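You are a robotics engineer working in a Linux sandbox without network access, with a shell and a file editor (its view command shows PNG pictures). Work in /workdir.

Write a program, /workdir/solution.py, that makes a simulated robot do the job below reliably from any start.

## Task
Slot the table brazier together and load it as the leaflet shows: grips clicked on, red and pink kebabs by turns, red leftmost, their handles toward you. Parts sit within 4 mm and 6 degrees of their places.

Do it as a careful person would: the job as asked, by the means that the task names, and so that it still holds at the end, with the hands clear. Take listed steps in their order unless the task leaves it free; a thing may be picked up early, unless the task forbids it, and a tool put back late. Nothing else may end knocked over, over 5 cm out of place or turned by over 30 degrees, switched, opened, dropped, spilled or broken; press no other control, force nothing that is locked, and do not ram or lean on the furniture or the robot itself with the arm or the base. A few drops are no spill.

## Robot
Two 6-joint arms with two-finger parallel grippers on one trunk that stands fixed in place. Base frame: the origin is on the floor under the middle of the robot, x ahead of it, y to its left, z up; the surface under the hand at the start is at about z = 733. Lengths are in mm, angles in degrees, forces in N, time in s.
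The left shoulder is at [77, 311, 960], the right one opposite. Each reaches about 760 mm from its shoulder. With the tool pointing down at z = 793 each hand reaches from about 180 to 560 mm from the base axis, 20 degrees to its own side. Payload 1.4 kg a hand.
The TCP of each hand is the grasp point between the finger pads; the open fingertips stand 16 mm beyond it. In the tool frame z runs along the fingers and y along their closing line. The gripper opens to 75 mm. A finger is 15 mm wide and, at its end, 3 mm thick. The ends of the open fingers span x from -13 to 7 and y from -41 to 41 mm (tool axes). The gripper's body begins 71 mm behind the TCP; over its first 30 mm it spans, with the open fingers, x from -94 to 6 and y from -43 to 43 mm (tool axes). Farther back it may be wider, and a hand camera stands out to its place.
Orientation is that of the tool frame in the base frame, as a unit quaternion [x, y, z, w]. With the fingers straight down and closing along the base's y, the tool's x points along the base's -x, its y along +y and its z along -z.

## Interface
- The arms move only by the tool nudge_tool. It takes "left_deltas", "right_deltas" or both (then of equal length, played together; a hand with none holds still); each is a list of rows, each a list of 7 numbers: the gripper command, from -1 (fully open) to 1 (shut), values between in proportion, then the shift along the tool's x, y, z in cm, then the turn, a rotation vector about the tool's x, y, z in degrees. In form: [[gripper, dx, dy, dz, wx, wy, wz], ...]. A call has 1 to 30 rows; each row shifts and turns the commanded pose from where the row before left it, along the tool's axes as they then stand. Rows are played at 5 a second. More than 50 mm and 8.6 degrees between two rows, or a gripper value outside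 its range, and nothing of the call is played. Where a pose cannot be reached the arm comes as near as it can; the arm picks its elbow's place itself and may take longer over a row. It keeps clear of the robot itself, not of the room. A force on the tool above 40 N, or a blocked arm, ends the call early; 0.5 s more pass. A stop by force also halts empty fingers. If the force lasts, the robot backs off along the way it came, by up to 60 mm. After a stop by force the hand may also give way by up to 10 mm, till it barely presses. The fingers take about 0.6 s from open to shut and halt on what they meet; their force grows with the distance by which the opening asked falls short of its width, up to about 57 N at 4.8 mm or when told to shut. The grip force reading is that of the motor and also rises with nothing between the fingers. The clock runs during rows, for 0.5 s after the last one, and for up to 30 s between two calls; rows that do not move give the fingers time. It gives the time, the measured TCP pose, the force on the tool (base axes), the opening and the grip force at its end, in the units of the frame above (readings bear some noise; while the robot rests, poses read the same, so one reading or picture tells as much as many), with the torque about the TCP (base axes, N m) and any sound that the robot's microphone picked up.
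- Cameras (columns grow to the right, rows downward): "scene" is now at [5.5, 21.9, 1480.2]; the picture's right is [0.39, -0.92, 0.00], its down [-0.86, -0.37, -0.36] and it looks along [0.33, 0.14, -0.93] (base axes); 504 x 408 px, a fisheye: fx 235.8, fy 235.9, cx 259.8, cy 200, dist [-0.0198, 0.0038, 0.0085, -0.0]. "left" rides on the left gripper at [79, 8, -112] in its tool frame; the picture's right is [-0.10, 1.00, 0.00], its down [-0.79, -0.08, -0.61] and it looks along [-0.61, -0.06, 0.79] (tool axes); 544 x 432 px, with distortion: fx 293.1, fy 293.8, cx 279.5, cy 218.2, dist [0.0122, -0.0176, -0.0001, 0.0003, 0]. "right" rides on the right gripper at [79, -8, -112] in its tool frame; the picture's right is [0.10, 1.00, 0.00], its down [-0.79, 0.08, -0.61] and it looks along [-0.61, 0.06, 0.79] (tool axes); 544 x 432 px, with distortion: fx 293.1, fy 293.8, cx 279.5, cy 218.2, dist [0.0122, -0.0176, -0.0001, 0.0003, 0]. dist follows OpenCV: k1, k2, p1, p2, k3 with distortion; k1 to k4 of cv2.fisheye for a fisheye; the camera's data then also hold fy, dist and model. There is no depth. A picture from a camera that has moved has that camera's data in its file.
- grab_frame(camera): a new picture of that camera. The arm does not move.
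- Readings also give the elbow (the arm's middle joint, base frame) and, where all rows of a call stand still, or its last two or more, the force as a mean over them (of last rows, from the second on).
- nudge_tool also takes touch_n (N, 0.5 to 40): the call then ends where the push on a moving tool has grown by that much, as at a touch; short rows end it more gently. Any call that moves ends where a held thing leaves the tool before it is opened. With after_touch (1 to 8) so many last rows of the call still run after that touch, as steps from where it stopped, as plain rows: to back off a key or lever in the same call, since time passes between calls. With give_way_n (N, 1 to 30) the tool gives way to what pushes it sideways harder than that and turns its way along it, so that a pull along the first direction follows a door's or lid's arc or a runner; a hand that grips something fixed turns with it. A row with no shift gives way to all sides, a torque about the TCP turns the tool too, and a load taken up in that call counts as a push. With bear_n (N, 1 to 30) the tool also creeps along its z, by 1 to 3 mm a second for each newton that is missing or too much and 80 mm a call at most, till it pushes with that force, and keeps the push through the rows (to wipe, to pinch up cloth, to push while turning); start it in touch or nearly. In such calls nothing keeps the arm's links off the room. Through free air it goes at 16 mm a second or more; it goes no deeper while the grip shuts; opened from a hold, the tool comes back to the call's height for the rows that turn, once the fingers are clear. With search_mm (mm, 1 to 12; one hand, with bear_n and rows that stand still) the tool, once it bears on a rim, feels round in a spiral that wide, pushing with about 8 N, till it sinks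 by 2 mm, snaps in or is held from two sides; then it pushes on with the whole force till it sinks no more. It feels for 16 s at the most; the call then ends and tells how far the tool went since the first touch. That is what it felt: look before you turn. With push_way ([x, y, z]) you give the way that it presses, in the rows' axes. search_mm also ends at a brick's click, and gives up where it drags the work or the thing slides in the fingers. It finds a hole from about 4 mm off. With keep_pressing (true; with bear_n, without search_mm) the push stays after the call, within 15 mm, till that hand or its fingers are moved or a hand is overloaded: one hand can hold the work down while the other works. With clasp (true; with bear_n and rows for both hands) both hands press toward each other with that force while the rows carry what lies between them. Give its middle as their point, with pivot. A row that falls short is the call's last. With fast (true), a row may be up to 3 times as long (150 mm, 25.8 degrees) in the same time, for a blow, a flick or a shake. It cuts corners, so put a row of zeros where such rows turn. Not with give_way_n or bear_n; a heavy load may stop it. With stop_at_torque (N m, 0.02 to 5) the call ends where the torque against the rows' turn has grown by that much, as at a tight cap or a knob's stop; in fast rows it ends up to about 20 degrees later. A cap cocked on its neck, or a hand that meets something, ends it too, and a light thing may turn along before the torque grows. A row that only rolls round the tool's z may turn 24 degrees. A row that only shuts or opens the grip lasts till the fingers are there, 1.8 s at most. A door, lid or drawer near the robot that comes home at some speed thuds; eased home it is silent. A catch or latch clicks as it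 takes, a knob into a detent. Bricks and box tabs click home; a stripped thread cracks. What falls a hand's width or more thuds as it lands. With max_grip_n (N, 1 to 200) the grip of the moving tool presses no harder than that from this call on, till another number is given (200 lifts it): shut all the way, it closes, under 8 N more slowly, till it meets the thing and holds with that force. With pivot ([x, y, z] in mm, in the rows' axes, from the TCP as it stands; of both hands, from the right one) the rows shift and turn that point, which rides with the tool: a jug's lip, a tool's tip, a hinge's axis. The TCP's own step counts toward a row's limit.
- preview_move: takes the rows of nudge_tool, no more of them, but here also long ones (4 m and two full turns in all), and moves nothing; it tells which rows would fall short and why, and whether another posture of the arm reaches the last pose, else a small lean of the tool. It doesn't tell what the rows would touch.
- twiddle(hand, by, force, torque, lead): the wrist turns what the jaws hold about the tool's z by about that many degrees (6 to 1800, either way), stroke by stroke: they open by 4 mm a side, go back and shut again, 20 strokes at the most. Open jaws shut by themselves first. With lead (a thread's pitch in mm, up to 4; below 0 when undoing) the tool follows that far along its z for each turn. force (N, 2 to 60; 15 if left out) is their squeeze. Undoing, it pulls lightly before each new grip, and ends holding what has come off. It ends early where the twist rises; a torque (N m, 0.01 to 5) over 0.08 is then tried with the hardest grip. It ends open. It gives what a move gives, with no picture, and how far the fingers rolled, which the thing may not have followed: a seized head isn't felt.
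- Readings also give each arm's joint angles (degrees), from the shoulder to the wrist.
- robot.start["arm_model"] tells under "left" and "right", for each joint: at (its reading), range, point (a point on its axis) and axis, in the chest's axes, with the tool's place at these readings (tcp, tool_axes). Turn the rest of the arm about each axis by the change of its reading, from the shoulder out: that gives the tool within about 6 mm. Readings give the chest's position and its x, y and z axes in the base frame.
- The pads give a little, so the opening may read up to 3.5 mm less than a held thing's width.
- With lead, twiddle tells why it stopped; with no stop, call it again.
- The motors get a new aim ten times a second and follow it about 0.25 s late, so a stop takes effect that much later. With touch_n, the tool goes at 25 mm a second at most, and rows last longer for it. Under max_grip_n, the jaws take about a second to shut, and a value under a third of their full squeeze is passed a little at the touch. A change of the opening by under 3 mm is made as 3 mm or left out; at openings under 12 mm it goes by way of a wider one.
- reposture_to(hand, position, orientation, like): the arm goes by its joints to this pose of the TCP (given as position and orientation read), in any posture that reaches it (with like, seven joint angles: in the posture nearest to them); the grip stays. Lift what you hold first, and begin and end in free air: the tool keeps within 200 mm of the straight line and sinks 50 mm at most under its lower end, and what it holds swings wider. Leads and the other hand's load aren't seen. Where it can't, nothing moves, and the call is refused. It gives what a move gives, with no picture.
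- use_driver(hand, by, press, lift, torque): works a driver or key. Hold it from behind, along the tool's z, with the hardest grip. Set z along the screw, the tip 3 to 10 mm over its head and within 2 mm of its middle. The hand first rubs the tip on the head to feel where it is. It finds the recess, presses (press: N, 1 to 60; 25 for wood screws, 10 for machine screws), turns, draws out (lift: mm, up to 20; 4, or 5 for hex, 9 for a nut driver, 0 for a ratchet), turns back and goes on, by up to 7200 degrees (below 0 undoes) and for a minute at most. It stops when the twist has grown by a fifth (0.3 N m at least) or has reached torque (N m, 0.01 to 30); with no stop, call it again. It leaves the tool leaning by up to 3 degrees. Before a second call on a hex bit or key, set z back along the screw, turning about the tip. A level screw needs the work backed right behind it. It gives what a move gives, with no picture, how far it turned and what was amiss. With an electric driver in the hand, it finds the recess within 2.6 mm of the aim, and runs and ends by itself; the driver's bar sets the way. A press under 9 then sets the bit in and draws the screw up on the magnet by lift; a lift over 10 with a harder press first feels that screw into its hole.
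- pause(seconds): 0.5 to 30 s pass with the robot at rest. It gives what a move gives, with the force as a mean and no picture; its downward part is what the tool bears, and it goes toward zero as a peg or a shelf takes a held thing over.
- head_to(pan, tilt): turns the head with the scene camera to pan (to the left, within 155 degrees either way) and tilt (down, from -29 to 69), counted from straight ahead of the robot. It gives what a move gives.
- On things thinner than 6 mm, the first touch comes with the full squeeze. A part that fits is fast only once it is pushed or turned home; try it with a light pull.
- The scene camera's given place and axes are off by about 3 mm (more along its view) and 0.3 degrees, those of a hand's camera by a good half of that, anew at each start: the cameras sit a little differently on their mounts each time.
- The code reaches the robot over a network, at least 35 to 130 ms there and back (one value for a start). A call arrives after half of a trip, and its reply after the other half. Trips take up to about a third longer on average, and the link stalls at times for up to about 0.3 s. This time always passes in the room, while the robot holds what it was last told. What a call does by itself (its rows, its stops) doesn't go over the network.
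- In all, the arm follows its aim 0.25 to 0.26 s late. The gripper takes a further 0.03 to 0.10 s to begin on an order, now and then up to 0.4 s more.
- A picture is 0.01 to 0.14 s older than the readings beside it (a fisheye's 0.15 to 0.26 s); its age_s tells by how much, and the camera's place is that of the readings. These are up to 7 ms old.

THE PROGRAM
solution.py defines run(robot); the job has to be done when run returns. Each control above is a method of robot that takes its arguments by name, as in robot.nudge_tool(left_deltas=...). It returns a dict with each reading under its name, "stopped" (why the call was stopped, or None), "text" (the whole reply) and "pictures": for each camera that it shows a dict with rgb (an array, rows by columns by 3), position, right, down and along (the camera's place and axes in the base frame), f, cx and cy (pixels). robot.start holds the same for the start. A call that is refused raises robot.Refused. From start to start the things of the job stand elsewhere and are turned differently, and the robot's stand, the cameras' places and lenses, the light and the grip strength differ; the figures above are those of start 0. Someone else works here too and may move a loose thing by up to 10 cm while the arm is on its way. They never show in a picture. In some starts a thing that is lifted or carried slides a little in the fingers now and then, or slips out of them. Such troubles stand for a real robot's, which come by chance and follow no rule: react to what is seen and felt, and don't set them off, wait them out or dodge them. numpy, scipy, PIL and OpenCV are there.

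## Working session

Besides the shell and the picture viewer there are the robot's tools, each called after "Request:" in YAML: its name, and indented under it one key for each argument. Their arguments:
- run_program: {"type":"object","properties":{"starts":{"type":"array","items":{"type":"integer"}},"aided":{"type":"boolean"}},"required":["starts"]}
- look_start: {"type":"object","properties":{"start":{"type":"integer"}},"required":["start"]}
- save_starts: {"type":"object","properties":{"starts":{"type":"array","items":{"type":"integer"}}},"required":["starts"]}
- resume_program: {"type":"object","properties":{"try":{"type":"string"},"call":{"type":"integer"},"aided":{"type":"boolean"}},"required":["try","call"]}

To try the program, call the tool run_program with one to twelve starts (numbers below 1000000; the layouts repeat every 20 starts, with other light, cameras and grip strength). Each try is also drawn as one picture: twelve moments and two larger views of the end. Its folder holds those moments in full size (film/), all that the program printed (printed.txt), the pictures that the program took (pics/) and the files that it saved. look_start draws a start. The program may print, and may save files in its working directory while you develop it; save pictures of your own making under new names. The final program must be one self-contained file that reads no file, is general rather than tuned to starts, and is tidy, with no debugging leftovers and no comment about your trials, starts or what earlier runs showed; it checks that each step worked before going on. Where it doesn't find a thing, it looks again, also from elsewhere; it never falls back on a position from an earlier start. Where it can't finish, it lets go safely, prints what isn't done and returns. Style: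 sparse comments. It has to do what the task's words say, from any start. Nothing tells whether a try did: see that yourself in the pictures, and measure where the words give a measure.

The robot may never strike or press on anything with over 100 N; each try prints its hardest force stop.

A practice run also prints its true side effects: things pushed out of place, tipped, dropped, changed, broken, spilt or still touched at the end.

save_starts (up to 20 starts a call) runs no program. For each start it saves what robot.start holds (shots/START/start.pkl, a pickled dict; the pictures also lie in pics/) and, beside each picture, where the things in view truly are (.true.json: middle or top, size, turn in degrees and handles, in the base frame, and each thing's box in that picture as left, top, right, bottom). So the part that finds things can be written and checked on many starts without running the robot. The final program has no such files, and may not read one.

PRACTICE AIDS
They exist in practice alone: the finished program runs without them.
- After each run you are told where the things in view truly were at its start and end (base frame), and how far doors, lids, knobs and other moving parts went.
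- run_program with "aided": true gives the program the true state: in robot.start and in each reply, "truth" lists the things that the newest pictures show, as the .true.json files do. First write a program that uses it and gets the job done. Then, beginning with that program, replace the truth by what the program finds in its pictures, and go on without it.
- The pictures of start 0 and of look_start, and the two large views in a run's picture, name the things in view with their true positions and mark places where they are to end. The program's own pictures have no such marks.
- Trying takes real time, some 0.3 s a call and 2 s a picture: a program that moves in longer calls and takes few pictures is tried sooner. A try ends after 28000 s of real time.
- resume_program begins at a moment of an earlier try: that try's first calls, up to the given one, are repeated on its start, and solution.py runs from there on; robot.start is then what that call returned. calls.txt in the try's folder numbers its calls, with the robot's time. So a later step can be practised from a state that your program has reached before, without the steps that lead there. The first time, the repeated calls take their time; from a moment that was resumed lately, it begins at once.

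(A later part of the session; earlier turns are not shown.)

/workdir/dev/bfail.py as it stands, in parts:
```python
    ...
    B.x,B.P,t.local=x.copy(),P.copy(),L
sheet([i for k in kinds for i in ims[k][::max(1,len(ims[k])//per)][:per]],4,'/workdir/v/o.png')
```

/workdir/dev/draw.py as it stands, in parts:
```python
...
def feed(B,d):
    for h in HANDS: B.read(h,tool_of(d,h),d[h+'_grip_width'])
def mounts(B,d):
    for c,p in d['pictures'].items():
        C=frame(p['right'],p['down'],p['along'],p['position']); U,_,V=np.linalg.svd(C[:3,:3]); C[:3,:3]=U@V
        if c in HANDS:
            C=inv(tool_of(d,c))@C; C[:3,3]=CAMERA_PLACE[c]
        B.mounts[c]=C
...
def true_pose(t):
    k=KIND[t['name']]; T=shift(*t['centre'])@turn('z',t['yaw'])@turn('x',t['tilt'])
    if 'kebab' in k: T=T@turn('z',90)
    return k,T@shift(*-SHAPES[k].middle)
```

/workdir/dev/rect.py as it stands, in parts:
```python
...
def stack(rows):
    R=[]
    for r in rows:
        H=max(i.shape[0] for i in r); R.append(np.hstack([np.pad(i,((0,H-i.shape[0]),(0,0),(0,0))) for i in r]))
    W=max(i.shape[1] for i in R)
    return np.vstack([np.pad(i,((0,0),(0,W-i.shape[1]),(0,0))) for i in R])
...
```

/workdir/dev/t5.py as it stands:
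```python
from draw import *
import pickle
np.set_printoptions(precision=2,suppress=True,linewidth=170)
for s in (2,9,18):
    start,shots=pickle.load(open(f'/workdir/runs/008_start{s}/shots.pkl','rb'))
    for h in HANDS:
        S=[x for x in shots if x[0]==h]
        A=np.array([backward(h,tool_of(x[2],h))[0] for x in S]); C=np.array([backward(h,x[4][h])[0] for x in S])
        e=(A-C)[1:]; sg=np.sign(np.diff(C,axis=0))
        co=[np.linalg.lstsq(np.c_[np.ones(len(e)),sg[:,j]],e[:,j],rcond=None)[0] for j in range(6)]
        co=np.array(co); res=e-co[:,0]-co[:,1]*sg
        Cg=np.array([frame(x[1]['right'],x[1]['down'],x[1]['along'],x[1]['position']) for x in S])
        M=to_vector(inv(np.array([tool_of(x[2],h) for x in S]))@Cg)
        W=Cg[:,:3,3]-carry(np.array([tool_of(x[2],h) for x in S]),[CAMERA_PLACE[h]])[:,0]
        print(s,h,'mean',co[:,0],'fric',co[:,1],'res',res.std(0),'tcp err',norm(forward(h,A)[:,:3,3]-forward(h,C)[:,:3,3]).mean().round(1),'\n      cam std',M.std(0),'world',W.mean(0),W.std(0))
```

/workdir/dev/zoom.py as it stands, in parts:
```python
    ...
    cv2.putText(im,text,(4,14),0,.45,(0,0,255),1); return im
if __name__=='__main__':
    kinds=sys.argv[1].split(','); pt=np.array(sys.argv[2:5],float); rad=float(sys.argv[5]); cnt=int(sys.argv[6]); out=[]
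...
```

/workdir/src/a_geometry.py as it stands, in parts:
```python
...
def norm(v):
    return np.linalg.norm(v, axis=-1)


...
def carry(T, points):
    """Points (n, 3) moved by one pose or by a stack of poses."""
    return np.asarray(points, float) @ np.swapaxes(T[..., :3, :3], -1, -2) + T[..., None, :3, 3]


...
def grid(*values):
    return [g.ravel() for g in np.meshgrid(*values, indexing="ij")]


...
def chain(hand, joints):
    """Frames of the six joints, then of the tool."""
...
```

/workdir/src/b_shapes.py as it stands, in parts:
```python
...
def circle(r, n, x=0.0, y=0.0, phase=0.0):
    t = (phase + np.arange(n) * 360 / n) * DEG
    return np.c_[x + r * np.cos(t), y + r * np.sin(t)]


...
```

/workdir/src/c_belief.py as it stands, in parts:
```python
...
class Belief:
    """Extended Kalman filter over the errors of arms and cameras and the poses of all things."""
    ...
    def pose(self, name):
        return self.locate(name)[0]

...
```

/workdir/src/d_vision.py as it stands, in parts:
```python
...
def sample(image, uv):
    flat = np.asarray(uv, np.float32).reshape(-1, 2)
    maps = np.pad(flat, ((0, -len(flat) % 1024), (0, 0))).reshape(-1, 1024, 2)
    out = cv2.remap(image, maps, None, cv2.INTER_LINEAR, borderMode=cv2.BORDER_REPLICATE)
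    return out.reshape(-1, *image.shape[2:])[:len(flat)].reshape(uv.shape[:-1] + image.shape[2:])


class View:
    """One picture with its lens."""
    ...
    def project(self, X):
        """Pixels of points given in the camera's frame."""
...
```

Request:
run_program:
  starts: [0,1,2,3,4,5,6,7,8,9]
  aided: true

```text
start 0: the program ran to its end; ended at 7 s after 4 calls; force stops 0; side effects: none; picture: runs/009_start0/film.png
truly, at the start (base frame, mm): brazier base middle [517.0, 102.0, 747.0], turned -98.0 degrees; brazier end plate middle [729.0, 313.0, 762.0], turned 85.0 degrees; notched side plate middle [440.0, 430.0, 776.0], turned -90.0 degrees; brazier end plate middle [605.0, 430.0, 801.0], turned -90.0 degrees; notched side plate middle [495.0, 430.0, 776.0], turned -90.0 degrees; coal grate middle [313.0, 433.0, 749.0], turned 81.0 degrees; charcoal briquette middle [309.0, 244.0, 749.0], turned 134.0 degrees; charcoal briquette middle [319.0, -65.0, 749.0], turned 107.0 degrees; lamb cube kebab middle [556.0, -162.0, 751.0], turned -100.0 degrees; minced kebab middle [539.0, -255.0, 751.0], turned -100.0 degrees; lamb cube kebab middle [547.0, -208.0, 751.0], turned -100.0 degrees; minced kebab middle [513.0, -393.0, 751.0], turned -100.0 degrees; lamb cube kebab middle [522.0, -347.0, 751.0], turned -100.0 degrees; minced kebab middle [530.0, -301.0, 751.0], turned -100.0 degrees; wooden carrying grip middle [314.0, -158.0, 739.0], turned 44.0 degrees; wooden carrying grip middle [310.0, -246.0, 739.0], turned 115.0 degrees
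truly, at the end (base frame, mm): brazier base middle [517.0, 102.0, 747.0], turned -98.0 degrees; brazier end plate middle [729.0, 313.0, 762.0], turned 85.0 degrees; notched side plate middle [440.0, 430.0, 776.0], turned -90.0 degrees; brazier end plate middle [605.0, 430.0, 801.0], turned -90.0 degrees; notched side plate middle [495.0, 430.0, 776.0], turned -90.0 degrees; coal grate middle [313.0, 433.0, 749.0], turned 81.0 degrees; charcoal briquette middle [309.0, 244.0, 749.0], turned 134.0 degrees; charcoal briquette middle [319.0, -65.0, 749.0], turned 107.0 degrees; lamb cube kebab middle [556.0, -162.0, 751.0], turned -100.0 degrees; minced kebab middle [539.0, -255.0, 751.0], turned -100.0 degrees; lamb cube kebab middle [547.0, -208.0, 751.0], turned -100.0 degrees; minced kebab middle [513.0, -393.0, 751.0], turned -100.0 degrees; lamb cube kebab middle [522.0, -347.0, 751.0], turned -100.0 degrees; minced kebab middle [530.0, -301.0, 751.0], turned -100.0 degrees; wooden carrying grip middle [314.0, -158.0, 739.0], turned 44.0 degrees; wooden carrying grip middle [310.0, -246.0, 739.0], turned 115.0 degrees

start 1: the program ran to its end; ended at 8 s after 4 calls; force stops 0; side effects: none; picture: runs/009_start1/film.png
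truly, at the start (base frame, mm): brazier base middle [561.0, -34.0, 747.0], turned 95.0 degrees; brazier end plate middle [550.0, 280.0, 801.0], turned -90.0 degrees; notched side plate middle [440.0, 280.0, 776.0], turned -90.0 degrees; brazier end plate middle [642.0, 371.0, 745.0], turned -62.0 degrees; notched side plate middle [495.0, 280.0, 776.0], turned -90.0 degrees; coal grate middle [350.0, 221.0, 749.0], turned -89.0 degrees; charcoal briquette middle [336.0, -72.0, 749.0], turned 138.0 degrees; charcoal briquette middle [283.0, -157.0, 749.0], turned -166.0 degrees; lamb cube kebab middle [503.0, -303.0, 751.0], turned -83.0 degrees; minced kebab middle [515.0, -397.0, 751.0], turned -83.0 degrees; lamb cube kebab middle [509.0, -350.0, 751.0], turned -83.0 degrees; minced kebab middle [532.0, -537.0, 751.0], turned -83.0 degrees; lamb cube kebab middle [526.0, -490.0, 751.0], turned -83.0 degrees; minced kebab middle [520.0, -443.0, 751.0], turned -83.0 degrees; wooden carrying grip middle [376.0, -173.0, 739.0], turned -2.0 degrees; wooden carrying grip middle [323.0, -462.0, 746.0], turned -102.0 degrees
truly, at the end (base frame, mm): brazier base middle [561.0, -34.0, 747.0], turned 95.0 degrees; brazier end plate middle [550.0, 280.0, 801.0], turned -90.0 degrees; notched side plate middle [440.0, 280.0, 776.0], turned -90.0 degrees; brazier end plate middle [642.0, 371.0, 745.0], turned -62.0 degrees; notched side plate middle [495.0, 280.0, 776.0], turned -90.0 degrees; coal grate middle [350.0, 221.0, 749.0], turned -89.0 degrees; charcoal briquette middle [336.0, -72.0, 749.0], turned 138.0 degrees; charcoal briquette middle [283.0, -157.0, 749.0], turned -166.0 degrees; lamb cube kebab middle [503.0, -303.0, 751.0], turned -83.0 degrees;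 minced kebab middle [515.0, -397.0, 751.0], turned -83.0 degrees; lamb cube kebab middle [509.0, -350.0, 751.0], turned -83.0 degrees; minced kebab middle [532.0, -537.0, 751.0], turned -83.0 degrees; lamb cube kebab middle [526.0, -490.0, 751.0], turned -83.0 degrees; minced kebab middle [520.0, -443.0, 751.0], turned -83.0 degrees; wooden carrying grip middle [376.0, -173.0, 739.0], turned -2.0 degrees; wooden carrying grip middle [323.0, -462.0, 746.0], turned -102.0 degrees

start 2: the program ran to its end; ended at 7 s after 4 calls; force stops 0; side effects: none; picture: runs/009_start2/film.png
truly, at the start (base frame, mm): brazier base middle [454.0, 22.0, 747.0], turned -91.0 degrees; brazier end plate middle [500.0, 330.0, 801.0], turned -90.0 degrees; notched side plate middle [390.0, 330.0, 776.0], turned -90.0 degrees; brazier end plate middle [630.0, 291.0, 750.0], turned 16.0 degrees; notched side plate middle [445.0, 330.0, 776.0], turned -90.0 degrees; coal grate middle [290.0, 341.0, 749.0], turned 95.0 degrees; charcoal briquette middle [255.0, -1.0, 749.0], turned -130.0 degrees; charcoal briquette middle [251.0, -118.0, 749.0], turned 87.0 degrees; lamb cube kebab middle [434.0, -199.0, 751.0], turned -84.0 degrees; minced kebab middle [444.0, -293.0, 751.0], turned -84.0 degrees; lamb cube kebab middle [439.0, -246.0, 751.0], turned -84.0 degrees; minced kebab middle [458.0, -433.0, 751.0], turned -84.0 degrees; lamb cube kebab middle [453.0, -386.0, 751.0], turned -84.0 degrees; minced kebab middle [449.0, -340.0, 751.0], turned -84.0 degrees; wooden carrying grip middle [236.0, -213.0, 739.0], turned -39.0 degrees; wooden carrying grip middle [243.0, -406.0, 746.0], turned -109.0 degrees
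truly, at the end (base frame, mm): brazier base middle [454.0, 22.0, 747.0], turned -91.0 degrees; brazier end plate middle [500.0, 330.0, 801.0], turned -90.0 degrees; notched side plate middle [390.0, 330.0, 776.0], turned -90.0 degrees; brazier end plate middle [630.0, 291.0, 750.0], turned 16.0 degrees; notched side plate middle [445.0, 330.0, 776.0], turned -90.0 degrees; coal grate middle [290.0, 341.0, 749.0], turned 95.0 degrees; charcoal briquette middle [255.0, -1.0, 749.0], turned -130.0 degrees; charcoal briquette middle [251.0, -118.0, 749.0], turned 87.0 degrees; lamb cube kebab middle [434.0, -199.0, 751.0], turned -84.0 degrees; minced kebab middle [444.0, -293.0, 751.0], turned -84.0 degrees; lamb cube kebab middle [439.0, -246.0, 751.0], turned -84.0 degrees; minced kebab middle [458.0, -433.0, 751.0], turned -84.0 degrees; lamb cube kebab middle [453.0, -386.0, 751.0], turned -84.0 degrees; minced kebab middle [449.0, -340.0, 751.0], turned -84.0 degrees; wooden carrying grip middle [236.0, -213.0, 739.0], turned -39.0 degrees; wooden carrying grip middle [243.0, -406.0, 746.0], turned -109.0 degrees

start 3: the program ran to its end; ended at 7 s after 4 calls; force stops 0; side effects: none; picture: runs/009_start3/film.png
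truly, at the start (base frame, mm): brazier base middle [513.0, 92.0, 747.0], turned -85.0 degrees; brazier end plate middle [550.0, 430.0, 801.0], turned -90.0 degrees; notched side plate middle [440.0, 430.0, 776.0], turned -90.0 degrees; brazier end plate middle [753.0, 436.0, 744.0], turned 102.0 degrees; notched side plate middle [495.0, 430.0, 776.0], turned -90.0 degrees; coal grate middle [336.0, 510.0, 749.0], turned -81.0 degrees; charcoal briquette middle [292.0, 153.0, 749.0], turned -103.0 degrees; charcoal briquette middle [337.0, -21.0, 749.0], turned 74.0 degrees; lamb cube kebab middle [525.0, -166.0, 751.0], turned -92.0 degrees; minced kebab middle [522.0, -260.0, 751.0], turned -92.0 degrees; lamb cube kebab middle [524.0, -213.0, 751.0], turned -92.0 degrees; minced kebab middle [518.0, -401.0, 751.0], turned -92.0 degrees; lamb cube kebab middle [519.0, -354.0, 751.0], turned -92.0 degrees; minced kebab middle [521.0, -307.0, 751.0], turned -92.0 degrees; wooden carrying grip middle [293.0, -122.0, 739.0], turned -77.0 degrees; wooden carrying grip middle [299.0, -209.0, 739.0], turned 103.0 degrees
truly, at the end (base frame, mm): brazier base middle [513.0, 92.0, 747.0], turned -85.0 degrees; brazier end plate middle [550.0, 430.0, 801.0], turned -90.0 degrees; notched side plate middle [440.0, 430.0, 776.0], turned -90.0 degrees; brazier end plate middle [753.0, 436.0, 744.0], turned 102.0 degrees; notched side plate middle [495.0, 430.0, 776.0], turned -90.0 degrees; coal grate middle [336.0, 510.0, 749.0], turned -81.0 degrees; charcoal briquette middle [292.0, 153.0, 749.0], turned -103.0 degrees; charcoal briquette middle [337.0, -21.0, 749.0], turned 74.0 degrees; lamb cube kebab middle [525.0, -166.0, 751.0], turned -92.0 degrees; minced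 kebab middle [522.0, -260.0, 751.0], turned -92.0 degrees; lamb cube kebab middle [524.0, -213.0, 751.0], turned -92.0 degrees; minced kebab middle [518.0, -401.0, 751.0], turned -92.0 degrees; lamb cube kebab middle [519.0, -354.0, 751.0], turned -92.0 degrees; minced kebab middle [521.0, -307.0, 751.0], turned -92.0 degrees; wooden carrying grip middle [293.0, -122.0, 739.0], turned -77.0 degrees; wooden carrying grip middle [299.0, -209.0, 739.0], turned 103.0 degrees

start 4: the program ran to its end; ended at 8 s after 4 calls; force stops 0; side effects: none; picture: runs/009_start4/film.png
truly, at the start (base frame, mm): brazier base middle [465.0, 123.0, 747.0], turned -91.0 degrees; brazier end plate middle [500.0, 430.0, 801.0], turned -90.0 degrees; notched side plate middle [390.0, 430.0, 776.0], turned -90.0 degrees; brazier end plate middle [630.0, 481.0, 746.0], turned -94.0 degrees; notched side plate middle [445.0, 430.0, 776.0], turned -90.0 degrees; coal grate middle [283.0, 442.0, 749.0], turned 91.0 degrees; charcoal briquette middle [315.0, 184.0, 749.0], turned 100.0 degrees; charcoal briquette middle [272.0, 39.0, 749.0], turned 71.0 degrees; lamb cube kebab middle [463.0, -146.0, 751.0], turned -103.0 degrees; minced kebab middle [441.0, -237.0, 751.0], turned -103.0 degrees; lamb cube kebab middle [452.0, -192.0, 751.0], turned -103.0 degrees; minced kebab middle [409.0, -375.0, 751.0], turned -103.0 degrees; lamb cube kebab middle [420.0, -329.0, 751.0], turned -103.0 degrees; minced kebab middle [430.0, -283.0, 751.0], turned -103.0 degrees; wooden carrying grip middle [223.0, -168.0, 739.0], turned 86.0 degrees; wooden carrying grip middle [216.0, -277.0, 739.0], turned 103.0 degrees
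truly, at the end (base frame, mm): brazier base middle [465.0, 123.0, 747.0], turned -91.0 degrees; brazier end plate middle [500.0, 430.0, 801.0], turned -90.0 degrees; notched side plate middle [390.0, 430.0, 776.0], turned -90.0 degrees; brazier end plate middle [630.0, 481.0, 746.0], turned -94.0 degrees; notched side plate middle [445.0, 430.0, 776.0], turned -90.0 degrees; coal grate middle [283.0, 442.0, 749.0], turned 91.0 degrees; charcoal briquette middle [315.0, 184.0, 749.0], turned 100.0 degrees; charcoal briquette middle [272.0, 39.0, 749.0], turned 71.0 degrees; lamb cube kebab middle [463.0, -146.0, 751.0], turned -103.0 degrees; minced kebab middle [441.0, -237.0, 751.0], turned -103.0 degrees; lamb cube kebab middle [452.0, -192.0, 751.0], turned -103.0 degrees; minced kebab middle [409.0, -375.0, 751.0], turned -103.0 degrees; lamb cube kebab middle [420.0, -329.0, 751.0], turned -103.0 degrees; minced kebab middle [430.0, -283.0, 751.0], turned -103.0 degrees; wooden carrying grip middle [223.0, -168.0, 739.0], turned 86.0 degrees; wooden carrying grip middle [216.0, -277.0, 739.0], turned 103.0 degrees

start 5: the program ran to its end; ended at 8 s after 4 calls; force stops 0; side effects: none; picture: runs/009_start5/film.png
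truly, at the start (base frame, mm): brazier base middle [483.0, -2.0, 747.0], turned -91.0 degrees; brazier end plate middle [550.0, 330.0, 801.0], turned -90.0 degrees; notched side plate middle [440.0, 330.0, 776.0], turned -90.0 degrees; brazier end plate middle [671.0, 305.0, 745.0], turned -112.0 degrees; notched side plate middle [495.0, 330.0, 776.0], turned -90.0 degrees; coal grate middle [337.0, 457.0, 749.0], turned 88.0 degrees; charcoal briquette middle [307.0, 209.0, 749.0], turned -43.0 degrees; charcoal briquette middle [294.0, -56.0, 749.0], turned -149.0 degrees; lamb cube kebab middle [477.0, -258.0, 751.0], turned -81.0 degrees; minced kebab middle [492.0, -351.0, 751.0], turned -81.0 degrees; lamb cube kebab middle [484.0, -305.0, 751.0], turned -81.0 degrees; minced kebab middle [514.0, -490.0, 751.0], turned -81.0 degrees; lamb cube kebab middle [507.0, -444.0, 751.0], turned -81.0 degrees; minced kebab middle [499.0, -398.0, 751.0], turned -81.0 degrees; wooden carrying grip middle [276.0, -195.0, 739.0], turned -100.0 degrees; wooden carrying grip middle [298.0, -383.0, 739.0], turned -98.0 degrees
truly, at the end (base frame, mm): brazier base middle [483.0, -2.0, 747.0], turned -91.0 degrees; brazier end plate middle [550.0, 330.0, 801.0], turned -90.0 degrees; notched side plate middle [440.0, 330.0, 776.0], turned -90.0 degrees; brazier end plate middle [671.0, 305.0, 745.0], turned -112.0 degrees; notched side plate middle [495.0, 330.0, 776.0], turned -90.0 degrees; coal grate middle [337.0, 457.0, 749.0], turned 88.0 degrees; charcoal briquette middle [307.0, 209.0, 749.0], turned -43.0 degrees; charcoal briquette middle [294.0, -56.0, 749.0], turned -149.0 degrees; lamb cube kebab middle [477.0, -258.0, 751.0], turned -81.0 degrees; minced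 kebab middle [492.0, -351.0, 751.0], turned -81.0 degrees; lamb cube kebab middle [484.0, -305.0, 751.0], turned -81.0 degrees; minced kebab middle [514.0, -490.0, 751.0], turned -81.0 degrees; lamb cube kebab middle [507.0, -444.0, 751.0], turned -81.0 degrees; minced kebab middle [499.0, -398.0, 751.0], turned -81.0 degrees; wooden carrying grip middle [276.0, -195.0, 739.0], turned -100.0 degrees; wooden carrying grip middle [298.0, -383.0, 739.0], turned -98.0 degrees

start 6: the program ran to its end; ended at 8 s after 4 calls; force stops 0; side effects: none; picture: runs/009_start6/film.png
truly, at the start (base frame, mm): brazier base middle [488.0, 82.0, 747.0], turned -91.0 degrees; brazier end plate middle [500.0, 430.0, 801.0], turned -90.0 degrees; notched side plate middle [390.0, 430.0, 776.0], turned -90.0 degrees; brazier end plate middle [601.0, 370.0, 750.0], turned 76.0 degrees; notched side plate middle [445.0, 430.0, 776.0], turned -90.0 degrees; coal grate middle [287.0, 454.0, 749.0], turned -91.0 degrees; charcoal briquette middle [279.0, 224.0, 749.0], turned -100.0 degrees; charcoal briquette middle [249.0, 109.0, 749.0], turned -126.0 degrees; lamb cube kebab middle [448.0, -150.0, 751.0], turned -91.0 degrees; minced kebab middle [447.0, -244.0, 751.0], turned -91.0 degrees; lamb cube kebab middle [448.0, -197.0, 751.0], turned -91.0 degrees; minced kebab middle [445.0, -385.0, 751.0], turned -91.0 degrees; lamb cube kebab middle [445.0, -338.0, 751.0], turned -91.0 degrees; minced kebab middle [446.0, -291.0, 751.0], turned -91.0 degrees; wooden carrying grip middle [291.0, -44.0, 739.0], turned -136.0 degrees; wooden carrying grip middle [217.0, -283.0, 739.0], turned -33.0 degrees
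truly, at the end (base frame, mm): brazier base middle [488.0, 82.0, 747.0], turned -91.0 degrees; brazier end plate middle [500.0, 430.0, 801.0], turned -90.0 degrees; notched side plate middle [390.0, 430.0, 776.0], turned -90.0 degrees; brazier end plate middle [601.0, 370.0, 750.0], turned 76.0 degrees; notched side plate middle [445.0, 430.0, 776.0], turned -90.0 degrees; coal grate middle [287.0, 454.0, 749.0], turned -91.0 degrees; charcoal briquette middle [279.0, 224.0, 749.0], turned -100.0 degrees; charcoal briquette middle [249.0, 109.0, 749.0], turned -126.0 degrees; lamb cube kebab middle [448.0, -150.0, 751.0], turned -91.0 degrees; minced kebab middle [447.0, -244.0, 751.0], turned -91.0 degrees; lamb cube kebab middle [448.0, -197.0, 751.0], turned -91.0 degrees; minced kebab middle [445.0, -385.0, 751.0], turned -91.0 degrees; lamb cube kebab middle [445.0, -338.0, 751.0], turned -91.0 degrees; minced kebab middle [446.0, -291.0, 751.0], turned -91.0 degrees; wooden carrying grip middle [291.0, -44.0, 739.0], turned -136.0 degrees; wooden carrying grip middle [217.0, -283.0, 739.0], turned -33.0 degrees

start 7: the program crashed; ended at 6 s after 2 calls; force stops 0; side effects: none; picture: runs/009_start7/film.png
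truly, at the start (base frame, mm): brazier base middle [487.0, 194.0, 747.0], turned -178.0 degrees; brazier end plate middle [500.0, 480.0, 801.0], turned -90.0 degrees; notched side plate middle [390.0, 480.0, 776.0], turned -90.0 degrees; brazier end plate middle [555.0, 480.0, 801.0], turned -90.0 degrees; notched side plate middle [445.0, 480.0, 776.0], turned -90.0 degrees; coal grate middle [267.0, 498.0, 749.0], turned -84.0 degrees; charcoal briquette middle [242.0, 286.0, 749.0], turned 60.0 degrees; charcoal briquette middle [286.0, 174.0, 749.0], turned -96.0 degrees; lamb cube kebab middle [429.0, -104.0, 751.0], turned -73.0 degrees; minced kebab middle [456.0, -194.0, 751.0], turned -73.0 degrees; lamb cube kebab middle [443.0, -149.0, 751.0], turned -73.0 degrees; minced kebab middle [496.0, -329.0, 751.0], turned -73.0 degrees; lamb cube kebab middle [483.0, -284.0, 751.0], turned -73.0 degrees; minced kebab middle [469.0, -239.0, 751.0], turned -73.0 degrees; wooden carrying grip middle [275.0, 77.0, 739.0], turned 93.0 degrees; wooden carrying grip middle [235.0, -214.0, 739.0], turned 100.0 degrees
truly, at the end (base frame, mm): brazier base middle [487.0, 194.0, 747.0], turned -178.0 degrees; brazier end plate middle [500.0, 480.0, 801.0], turned -90.0 degrees; notched side plate middle [390.0, 480.0, 776.0], turned -90.0 degrees; brazier end plate middle [555.0, 480.0, 801.0], turned -90.0 degrees; notched side plate middle [445.0, 480.0, 776.0], turned -90.0 degrees; coal grate middle [267.0, 498.0, 749.0], turned -84.0 degrees; charcoal briquette middle [242.0, 286.0, 749.0], turned 60.0 degrees; charcoal briquette middle [286.0, 174.0, 749.0], turned -96.0 degrees; lamb cube kebab middle [429.0, -104.0, 751.0], turned -73.0 degrees; minced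 kebab middle [456.0, -194.0, 751.0], turned -73.0 degrees; lamb cube kebab middle [443.0, -149.0, 751.0], turned -73.0 degrees; minced kebab middle [496.0, -329.0, 751.0], turned -73.0 degrees; lamb cube kebab middle [483.0, -284.0, 751.0], turned -73.0 degrees; minced kebab middle [469.0, -239.0, 751.0], turned -73.0 degrees; wooden carrying grip middle [275.0, 77.0, 739.0], turned 93.0 degrees; wooden carrying grip middle [235.0, -214.0, 739.0], turned 100.0 degrees
Traceback (most recent call last):
  File "solution.py", line 6, in run
    for h in HANDS: R.go(h,PARKED[h])
                    ~~~~^^^^^^^^^^^^^
  File "/workdir/src/f_motion.py", line 189, in go
    raise Setback("the move was stopped")
f_motion.Setback: the move was stopped

start 8: the program ran to its end; ended at 8 s after 4 calls; force stops 0; side effects: none; picture: runs/009_start8/film.png
truly, at the start (base frame, mm): brazier base middle [519.0, 0.0, 747.0], turned -78.0 degrees; brazier end plate middle [550.0, 330.0, 801.0], turned -90.0 degrees; notched side plate middle [440.0, 330.0, 776.0], turned -90.0 degrees; brazier end plate middle [668.0, 365.0, 745.0], turned -57.0 degrees; notched side plate middle [495.0, 330.0, 776.0], turned -90.0 degrees; coal grate middle [346.0, 384.0, 749.0], turned -87.0 degrees; charcoal briquette middle [328.0, 198.0, 749.0], turned 99.0 degrees; charcoal briquette middle [316.0, 22.0, 749.0], turned 86.0 degrees; lamb cube kebab middle [535.0, -266.0, 751.0], turned -100.0 degrees; minced kebab middle [519.0, -358.0, 751.0], turned -100.0 degrees; lamb cube kebab middle [527.0, -312.0, 751.0], turned -100.0 degrees; minced kebab middle [496.0, -497.0, 751.0], turned -100.0 degrees; lamb cube kebab middle [503.0, -451.0, 751.0], turned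 -100.0 degrees; minced kebab middle [511.0, -405.0, 751.0], turned -100.0 degrees; wooden carrying grip middle [304.0, -88.0, 739.0], turned -142.0 degrees; wooden carrying grip middle [278.0, -228.0, 739.0], turned 148.0 degrees
truly, at the end (base frame, mm): brazier base middle [519.0, 0.0, 747.0], turned -78.0 degrees; brazier end plate middle [550.0, 330.0, 801.0], turned -90.0 degrees; notched side plate middle [440.0, 330.0, 776.0], turned -90.0 degrees; brazier end plate middle [668.0, 365.0, 745.0], turned -57.0 degrees; notched side plate middle [495.0, 330.0, 776.0], turned -90.0 degrees; coal grate middle [346.0, 384.0, 749.0], turned -87.0 degrees; charcoal briquette middle [328.0, 198.0, 749.0], turned 99.0 degrees; charcoal briquette middle [316.0, 22.0, 749.0], turned 86.0 degrees; lamb cube kebab middle [535.0, -266.0, 751.0], turned -100.0 degrees; minced kebab middle [519.0, -358.0, 751.0], turned -100.0 degrees; lamb cube kebab middle [527.0, -312.0, 751.0], turned -100.0 degrees; minced kebab middle [496.0, -497.0, 751.0], turned -100.0 degrees; lamb cube kebab middle [503.0, -451.0, 751.0], turned -100.0 degrees; minced kebab middle [511.0, -405.0, 751.0], turned -100.0 degrees; wooden carrying grip middle [304.0, -88.0, 739.0], turned -142.0 degrees; wooden carrying grip middle [278.0, -228.0, 739.0], turned 148.0 degrees

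start 9: the program ran to its end; ended at 8 s after 4 calls; force stops 0; side effects: none; picture: runs/009_start9/film.png
truly, at the start (base frame, mm): brazier base middle [524.0, 94.0, 747.0], turned 172.0 degrees; brazier end plate middle [550.0, 380.0, 801.0], turned -90.0 degrees; notched side plate middle [440.0, 380.0, 776.0], turned -90.0 degrees; brazier end plate middle [701.0, 368.0, 744.0], turned -15.0 degrees; notched side plate middle [495.0, 380.0, 776.0], turned -90.0 degrees; coal grate middle [313.0, 384.0, 749.0], turned -87.0 degrees; charcoal briquette middle [302.0, 96.0, 749.0], turned -4.0 degrees; charcoal briquette middle [398.0, -73.0, 749.0], turned -175.0 degrees; lamb cube kebab middle [500.0, -198.0, 751.0], turned -88.0 degrees; minced kebab middle [503.0, -292.0, 751.0], turned -88.0 degrees; lamb cube kebab middle [501.0, -245.0, 751.0], turned -88.0 degrees; minced kebab middle [507.0, -433.0, 751.0], turned -88.0 degrees; lamb cube kebab middle [506.0, -386.0, 751.0], turned -88.0 degrees; minced kebab middle [504.0, -339.0, 751.0], turned -88.0 degrees; wooden carrying grip middle [293.0, -184.0, 739.0], turned 33.0 degrees; wooden carrying grip middle [311.0, -321.0, 739.0], turned 110.0 degrees
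truly, at the end (base frame, mm): brazier base middle [524.0, 94.0, 747.0], turned 172.0 degrees; brazier end plate middle [550.0, 380.0, 801.0], turned -90.0 degrees; notched side plate middle [440.0, 380.0, 776.0], turned -90.0 degrees; brazier end plate middle [701.0, 368.0, 744.0], turned -15.0 degrees; notched side plate middle [495.0, 380.0, 776.0], turned -90.0 degrees; coal grate middle [313.0, 384.0, 749.0], turned -87.0 degrees; charcoal briquette middle [302.0, 96.0, 749.0], turned -4.0 degrees; charcoal briquette middle [398.0, -73.0, 749.0], turned -175.0 degrees; lamb cube kebab middle [500.0, -198.0, 751.0], turned -88.0 degrees; minced kebab middle [503.0, -292.0, 751.0], turned -88.0 degrees; lamb cube kebab middle [501.0, -245.0, 751.0], turned -88.0 degrees; minced kebab middle [507.0, -433.0, 751.0], turned -88.0 degrees; lamb cube kebab middle [506.0, -386.0, 751.0], turned -88.0 degrees; minced kebab middle [504.0, -339.0, 751.0], turned -88.0 degrees; wooden carrying grip middle [293.0, -184.0, 739.0], turned 33.0 degrees; wooden carrying grip middle [311.0, -321.0, 739.0], turned 110.0 degrees
```

```bash
cd /workdir/runs/009_start7; ls; cut -c1-900 calls.txt; cat printed.txt | head -5
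```

```text
calls.txt
film
film.png
pics
printed.txt
solution.py
1 3.0 s nudge_tool
2 5.5 s nudge_tool
Traceback (most recent call last):
```

View /workdir/runs/009_start7/film.png

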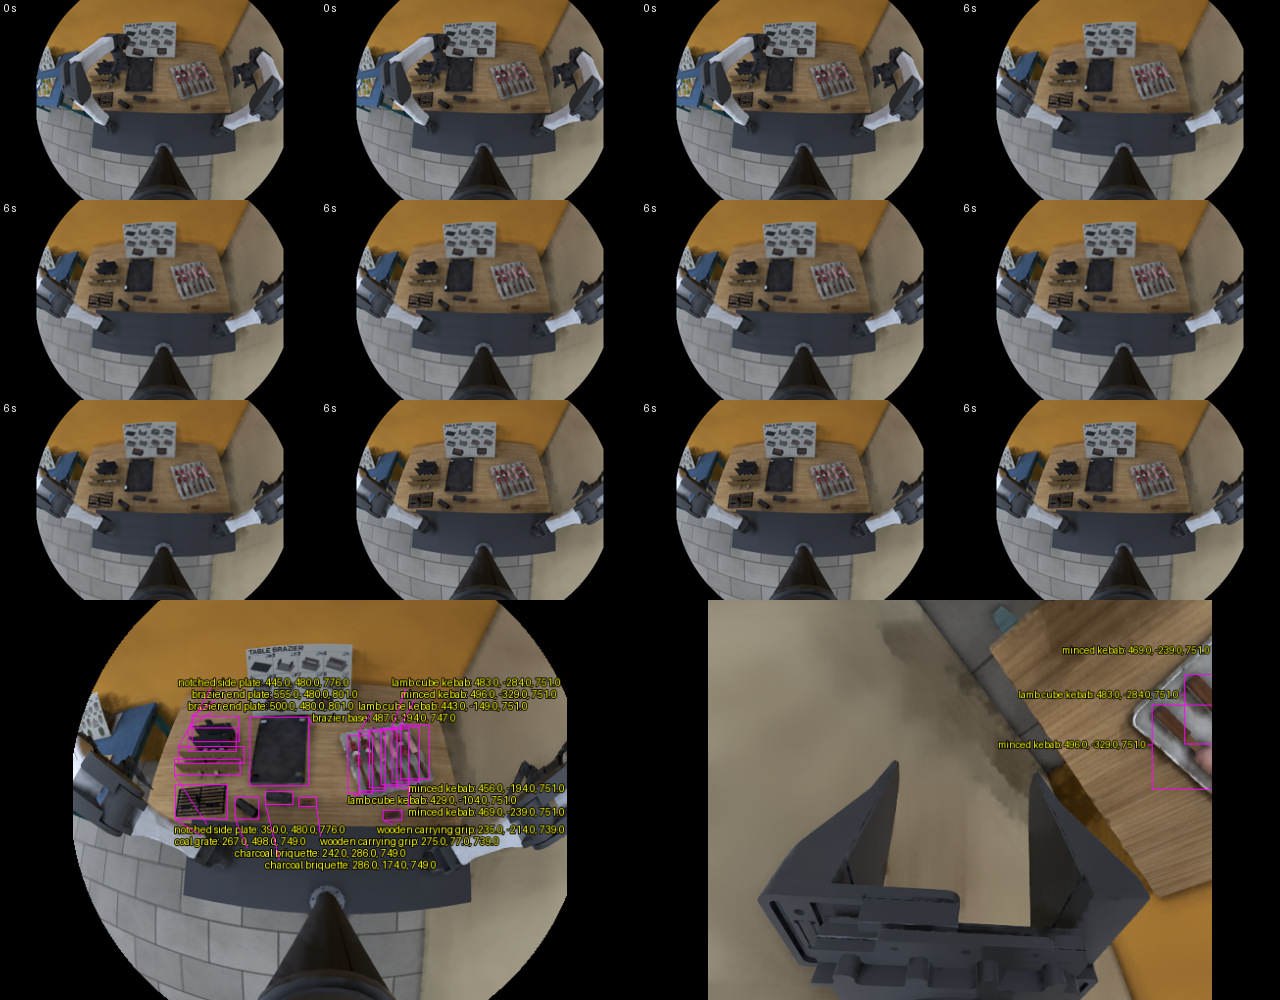

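```bash
cd /workdir/dev; cat > room.py <<'E'
from draw import *
import pickle,sys
def load(s,run='009'):
    import glob
    p,rep,tr,tr0=pickle.load(open(sorted(glob.glob(f'/workdir/runs/0*_start{s}/scene.pkl'))[-1],'rb'))
    B=Belief(); feed(B,rep); mounts(B,dict(pictures=dict(scene=p))); return B,View('scene',p),tr
if __name__=='__main__':
  ims=[]
  for s,z in((1,TABLE),(4,TABLE),(1,0),(4,0)):
    B,v,tr=load(s); k=2 if z else 4; gx,gy=np.meshgrid(np.arange(1250,-150,-k),np.arange(1000,-1000,-k),indexing='ij'); C=B.pose(v.key)
    im=sample(v.rgb,v.project((np.stack([gx,gy,gx*0+z],-1)-C[:3,3])@C[:3,:3]))[...,::-1].astype('u1').copy()
    for a in range(-100,1250,100):
        cv2.putText(im,str(a),(2,(1250-a)//k+4),0,.35,(0,255,255),1)
        for b in range(-900,1000,100): cv2.circle(im,((1000-b)//k,(1250-a)//k),1,(0,255,0),-1); cv2.putText(im,str(b//100),((1000-b)//k-5,10),0,.35,(0,255,255),1)
    ims.append(im)
  cv2.imwrite('/workdir/v/o.png',np.vstack([np.hstack(ims[:2]),np.pad(np.hstack(ims[2:]),((0,0),(0,1000),(0,0)))]))
E
python3 room.py
```

```text
(no output)
```

View /workdir/v/o.png

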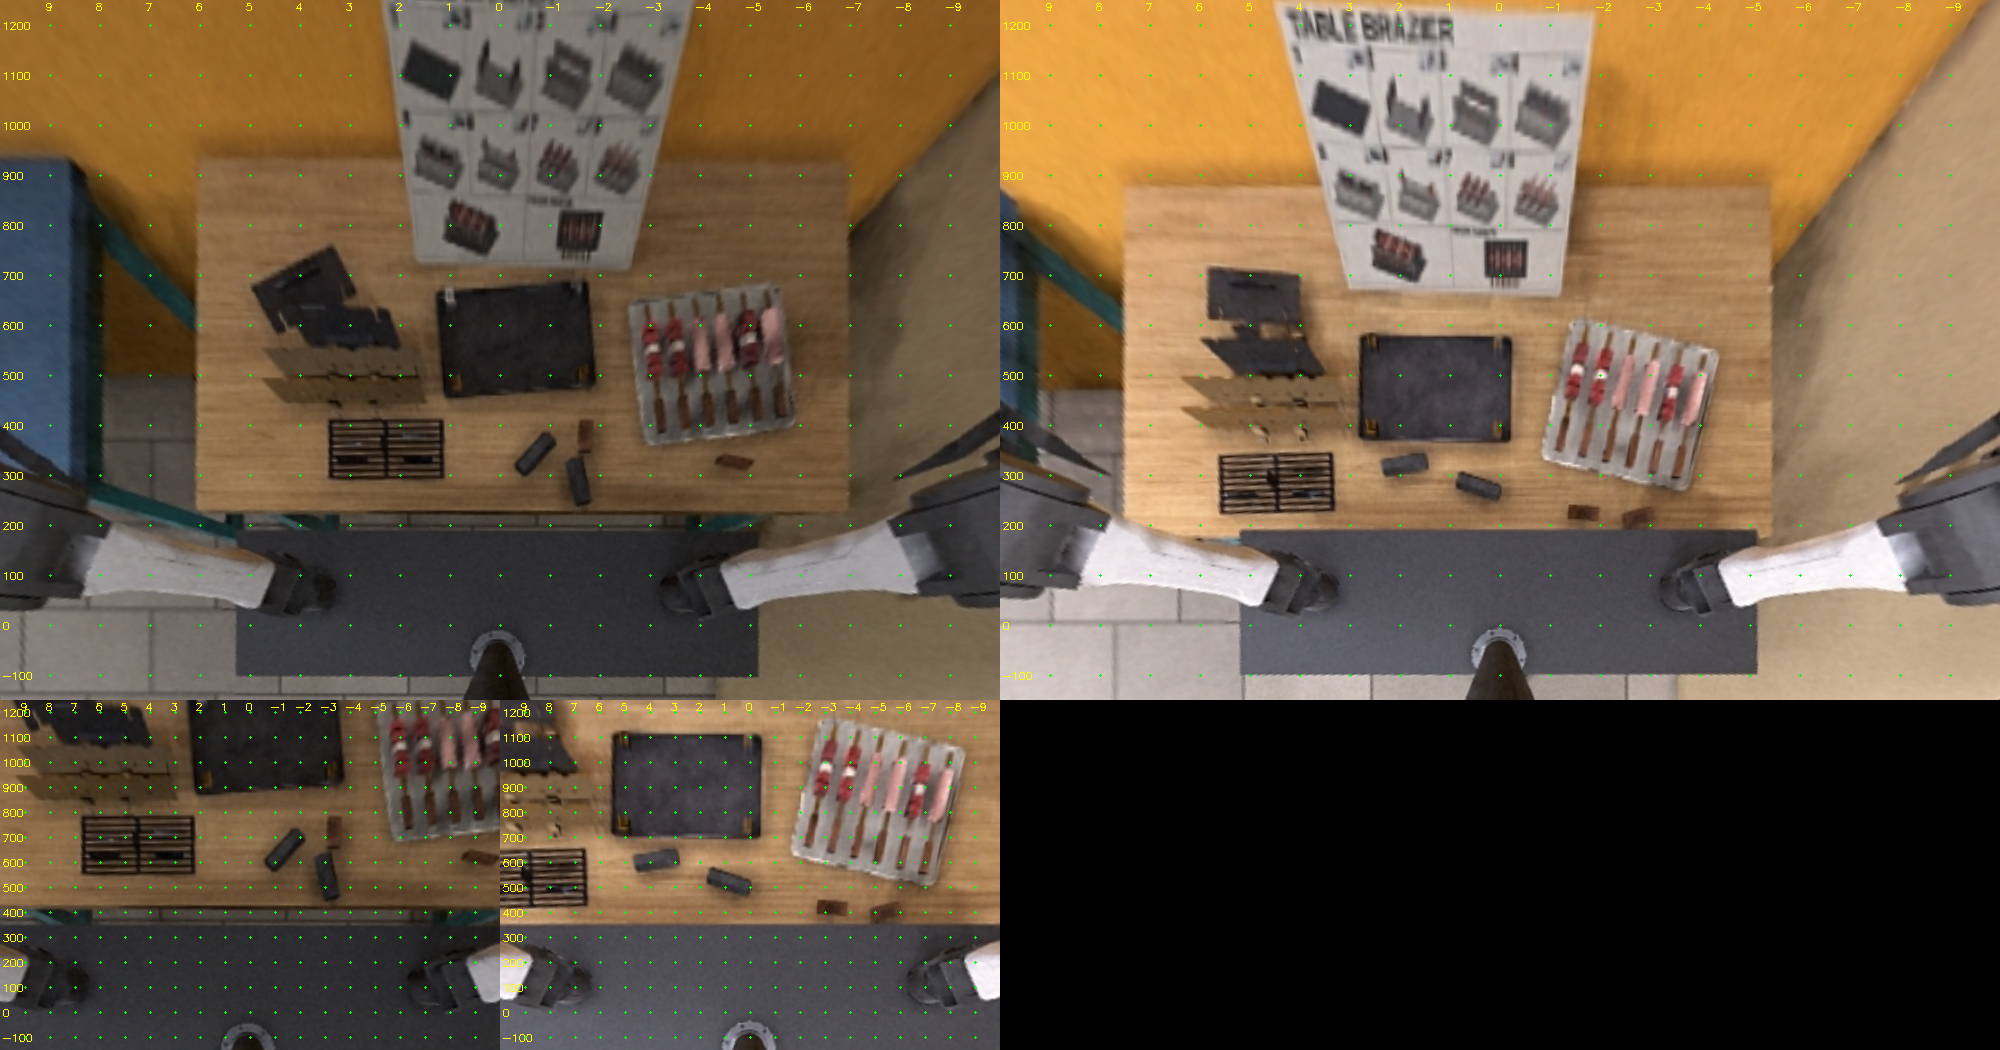

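```bash
cd /workdir/dev; python3 t5.py | grep -v "cam std"; python3 - <<'E'
from room import *
np.set_printoptions(precision=2,suppress=True,linewidth=170)
for q in ([-40,-15,30,70,0,0],[-42,-25,28,80,0,0],[-45,-20,25,80,0,0]):
    q=np.array(q,float); f=chain('right',q); print(q,[x[:3,3].round(0) for x in f[2:]])
# class colours in the scene pictures
import collections
G=collections.defaultdict(list)
for s in (0,1,2,3,4,5,6,8,9):
    B,v,tr=load(s); C=B.pose(v.key); F=lambda X: sample(v.features,v.project(carry(inv(C),X)))
    gx,gy=grid(np.arange(250,800,10),np.arange(-450,550,10)); a=F(np.c_[gx,gy,gx*0+TABLE]); ref=np.median(a,0)
    for _ in range(3): ref=np.median(a[norm(a-ref)<.3],0)
    G['wood']+=list(a[norm(a-ref)<.45]-ref); print(s,ref,end=' ')
    for t in tr:
        k,T=true_pose(t)
        P={'base':[(x,y,4) for x in(-80,0,80) for y in(-50,50)],'end_plate':[(x,0,z) for x in(-50,0,50) for z in(55,75)],'side_plate':[(x,0,52) for x in(-100,-50,0,50,100)],'briquette':[(x,0,10) for x in(-25,0,25)],'grip':[(x,0,13) for x in(-20,0,20)]}.get(k)
        if P: G[k]+=list(F(carry(T,P))-ref)
        if 'kebab' in k:
            G[k]+=list(F(carry(T,[(x,0,8) for x in(-42,-21,21,42)]))-ref); G['handle']+=list(F(carry(T,[(x,0,4) for x in(-145,-125,-110)]))-ref); G['tray']+=list(F(carry(T,[(x,23,-13) for x in(-80,70)]))-ref)
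print()
for k,a in G.items(): print(f'{k:11s}',np.percentile(a,5,0),np.median(a,0),np.percentile(a,95,0))
print(COLOURS@METRIC)
E
```

```text
2 left mean [-0.09 -0.13  0.18 -0.13 -0.03 -0.01] fric [-0.01 -0.17 -0.13 -0.2  -0.24 -0.21] res [0.12 0.12 0.14 0.17 0.16 0.17] tcp err 1.5 
2 right mean [-2.97  2.14 -2.69  1.83 -0.58 -0.67] fric [-1.34  0.05  0.55 -0.44 -0.29 -0.86] res [3.67 2.77 3.72 2.45 1.6  1.89] tcp err 18.9 
9 left mean [-0.03 -0.03  0.21 -0.1  -0.07 -0.02] fric [-0.01 -0.18 -0.16 -0.27 -0.27 -0.34] res [0.11 0.29 0.43 0.32 0.14 0.19] tcp err 2.0 
9 right mean [-0.01 -0.09  0.16 -0.05 -0.15  0.13] fric [-0.04 -0.28 -0.28 -0.37 -0.21 -0.29] res [0.16 0.14 0.17 0.26 0.11 0.22] tcp err 2.0 
18 left mean [-0.06 -0.19  0.24 -0.12 -0.03  0.03] fric [-0.03 -0.18 -0.22 -0.26 -0.22 -0.16] res [0.11 0.31 0.7  0.4  0.1  0.18] tcp err 1.8 
18 right mean [ 0.04 -0.11  0.21 -0.04 -0.01 -0.09] fric [-0.02 -0.2  -0.26 -0.26 -0.26 -0.36] res [0.11 0.2  0.28 0.28 0.13 0.21] tcp err 1.8 
[-40. -15.  30.  70.   0.   0.] [array([  23., -269., 1215.]), array([ 216., -431., 1210.]), array([ 221., -435., 1136.]), array([ 221., -435., 1136.]), array([ 199., -416.,  966.])]
[-42. -25.  28.  80.   0.   0.] [array([  -8., -239., 1199.]), array([ 176., -405., 1246.]), array([ 183., -411., 1173.]), array([ 183., -411., 1173.]), array([ 165., -395., 1002.])]
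[-45. -20.  25.  80.   0.   0.] [array([  10., -250., 1208.]), array([ 187., -427., 1246.]), array([ 191., -431., 1173.]), array([ 191., -431., 1173.]), array([ 170., -410., 1003.])]
0 [3.8  0.31 0.64] 1 [3.65 0.33 0.74] 2 [3.79 0.33 0.64] 3 [3.82 0.41 0.77] 4 [3.93 0.36 0.7 ] 5 [3.76 0.4  0.73] 6 [3.78 0.19 0.7 ] 8 [3.79 0.31 0.64] 9 [3.92 0.08 0.7 ] 
wood        [-0.3  -0.12 -0.25] [-0.02 -0.   -0.  ] [0.16 0.13 0.11]
base        [-0.67 -0.13 -0.8 ] [-0.52  0.02 -0.76] [-0.42  0.18 -0.69]
end_plate   [-0.8  -0.21 -0.87] [-0.72  0.08 -0.69] [-0.42  0.33 -0.51]
side_plate  [-0.44 -0.21 -0.23] [-0.26 -0.1   0.08] [-0.15 -0.    0.16]
briquette   [-0.67 -0.3  -0.76] [-0.48 -0.1  -0.73] [-0.37  0.04 -0.68]
red_kebab   [-0.54  2.29 -0.22] [-0.34  2.94 -0.1 ] [-0.19  3.56  0.03]
handle      [-0.66  0.51 -0.18] [-0.43  0.67 -0.01] [-0.26  0.86  0.14]
tray        [-0.07 -0.24 -0.63] [ 0.12 -0.11 -0.59] [ 0.23  0.54 -0.45]
pink_kebab  [-0.13  0.59 -0.45] [ 0.17  0.84 -0.4 ] [ 0.31  1.01 -0.3 ]
grip        [-0.77  0.47 -0.07] [-0.51  0.7   0.1 ] [-0.3   0.82  0.29]
[[ 0.    0.    0.  ]
 [-0.64 -0.07 -0.67]
 [-0.21 -0.16  0.03]
 [-0.32  0.58  0.02]
 [-0.36  2.92 -0.08]
 [ 0.12  0.81 -0.38]
 [ 0.1  -0.2  -0.58]
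 [ 0.    0.    0.  ]]
```

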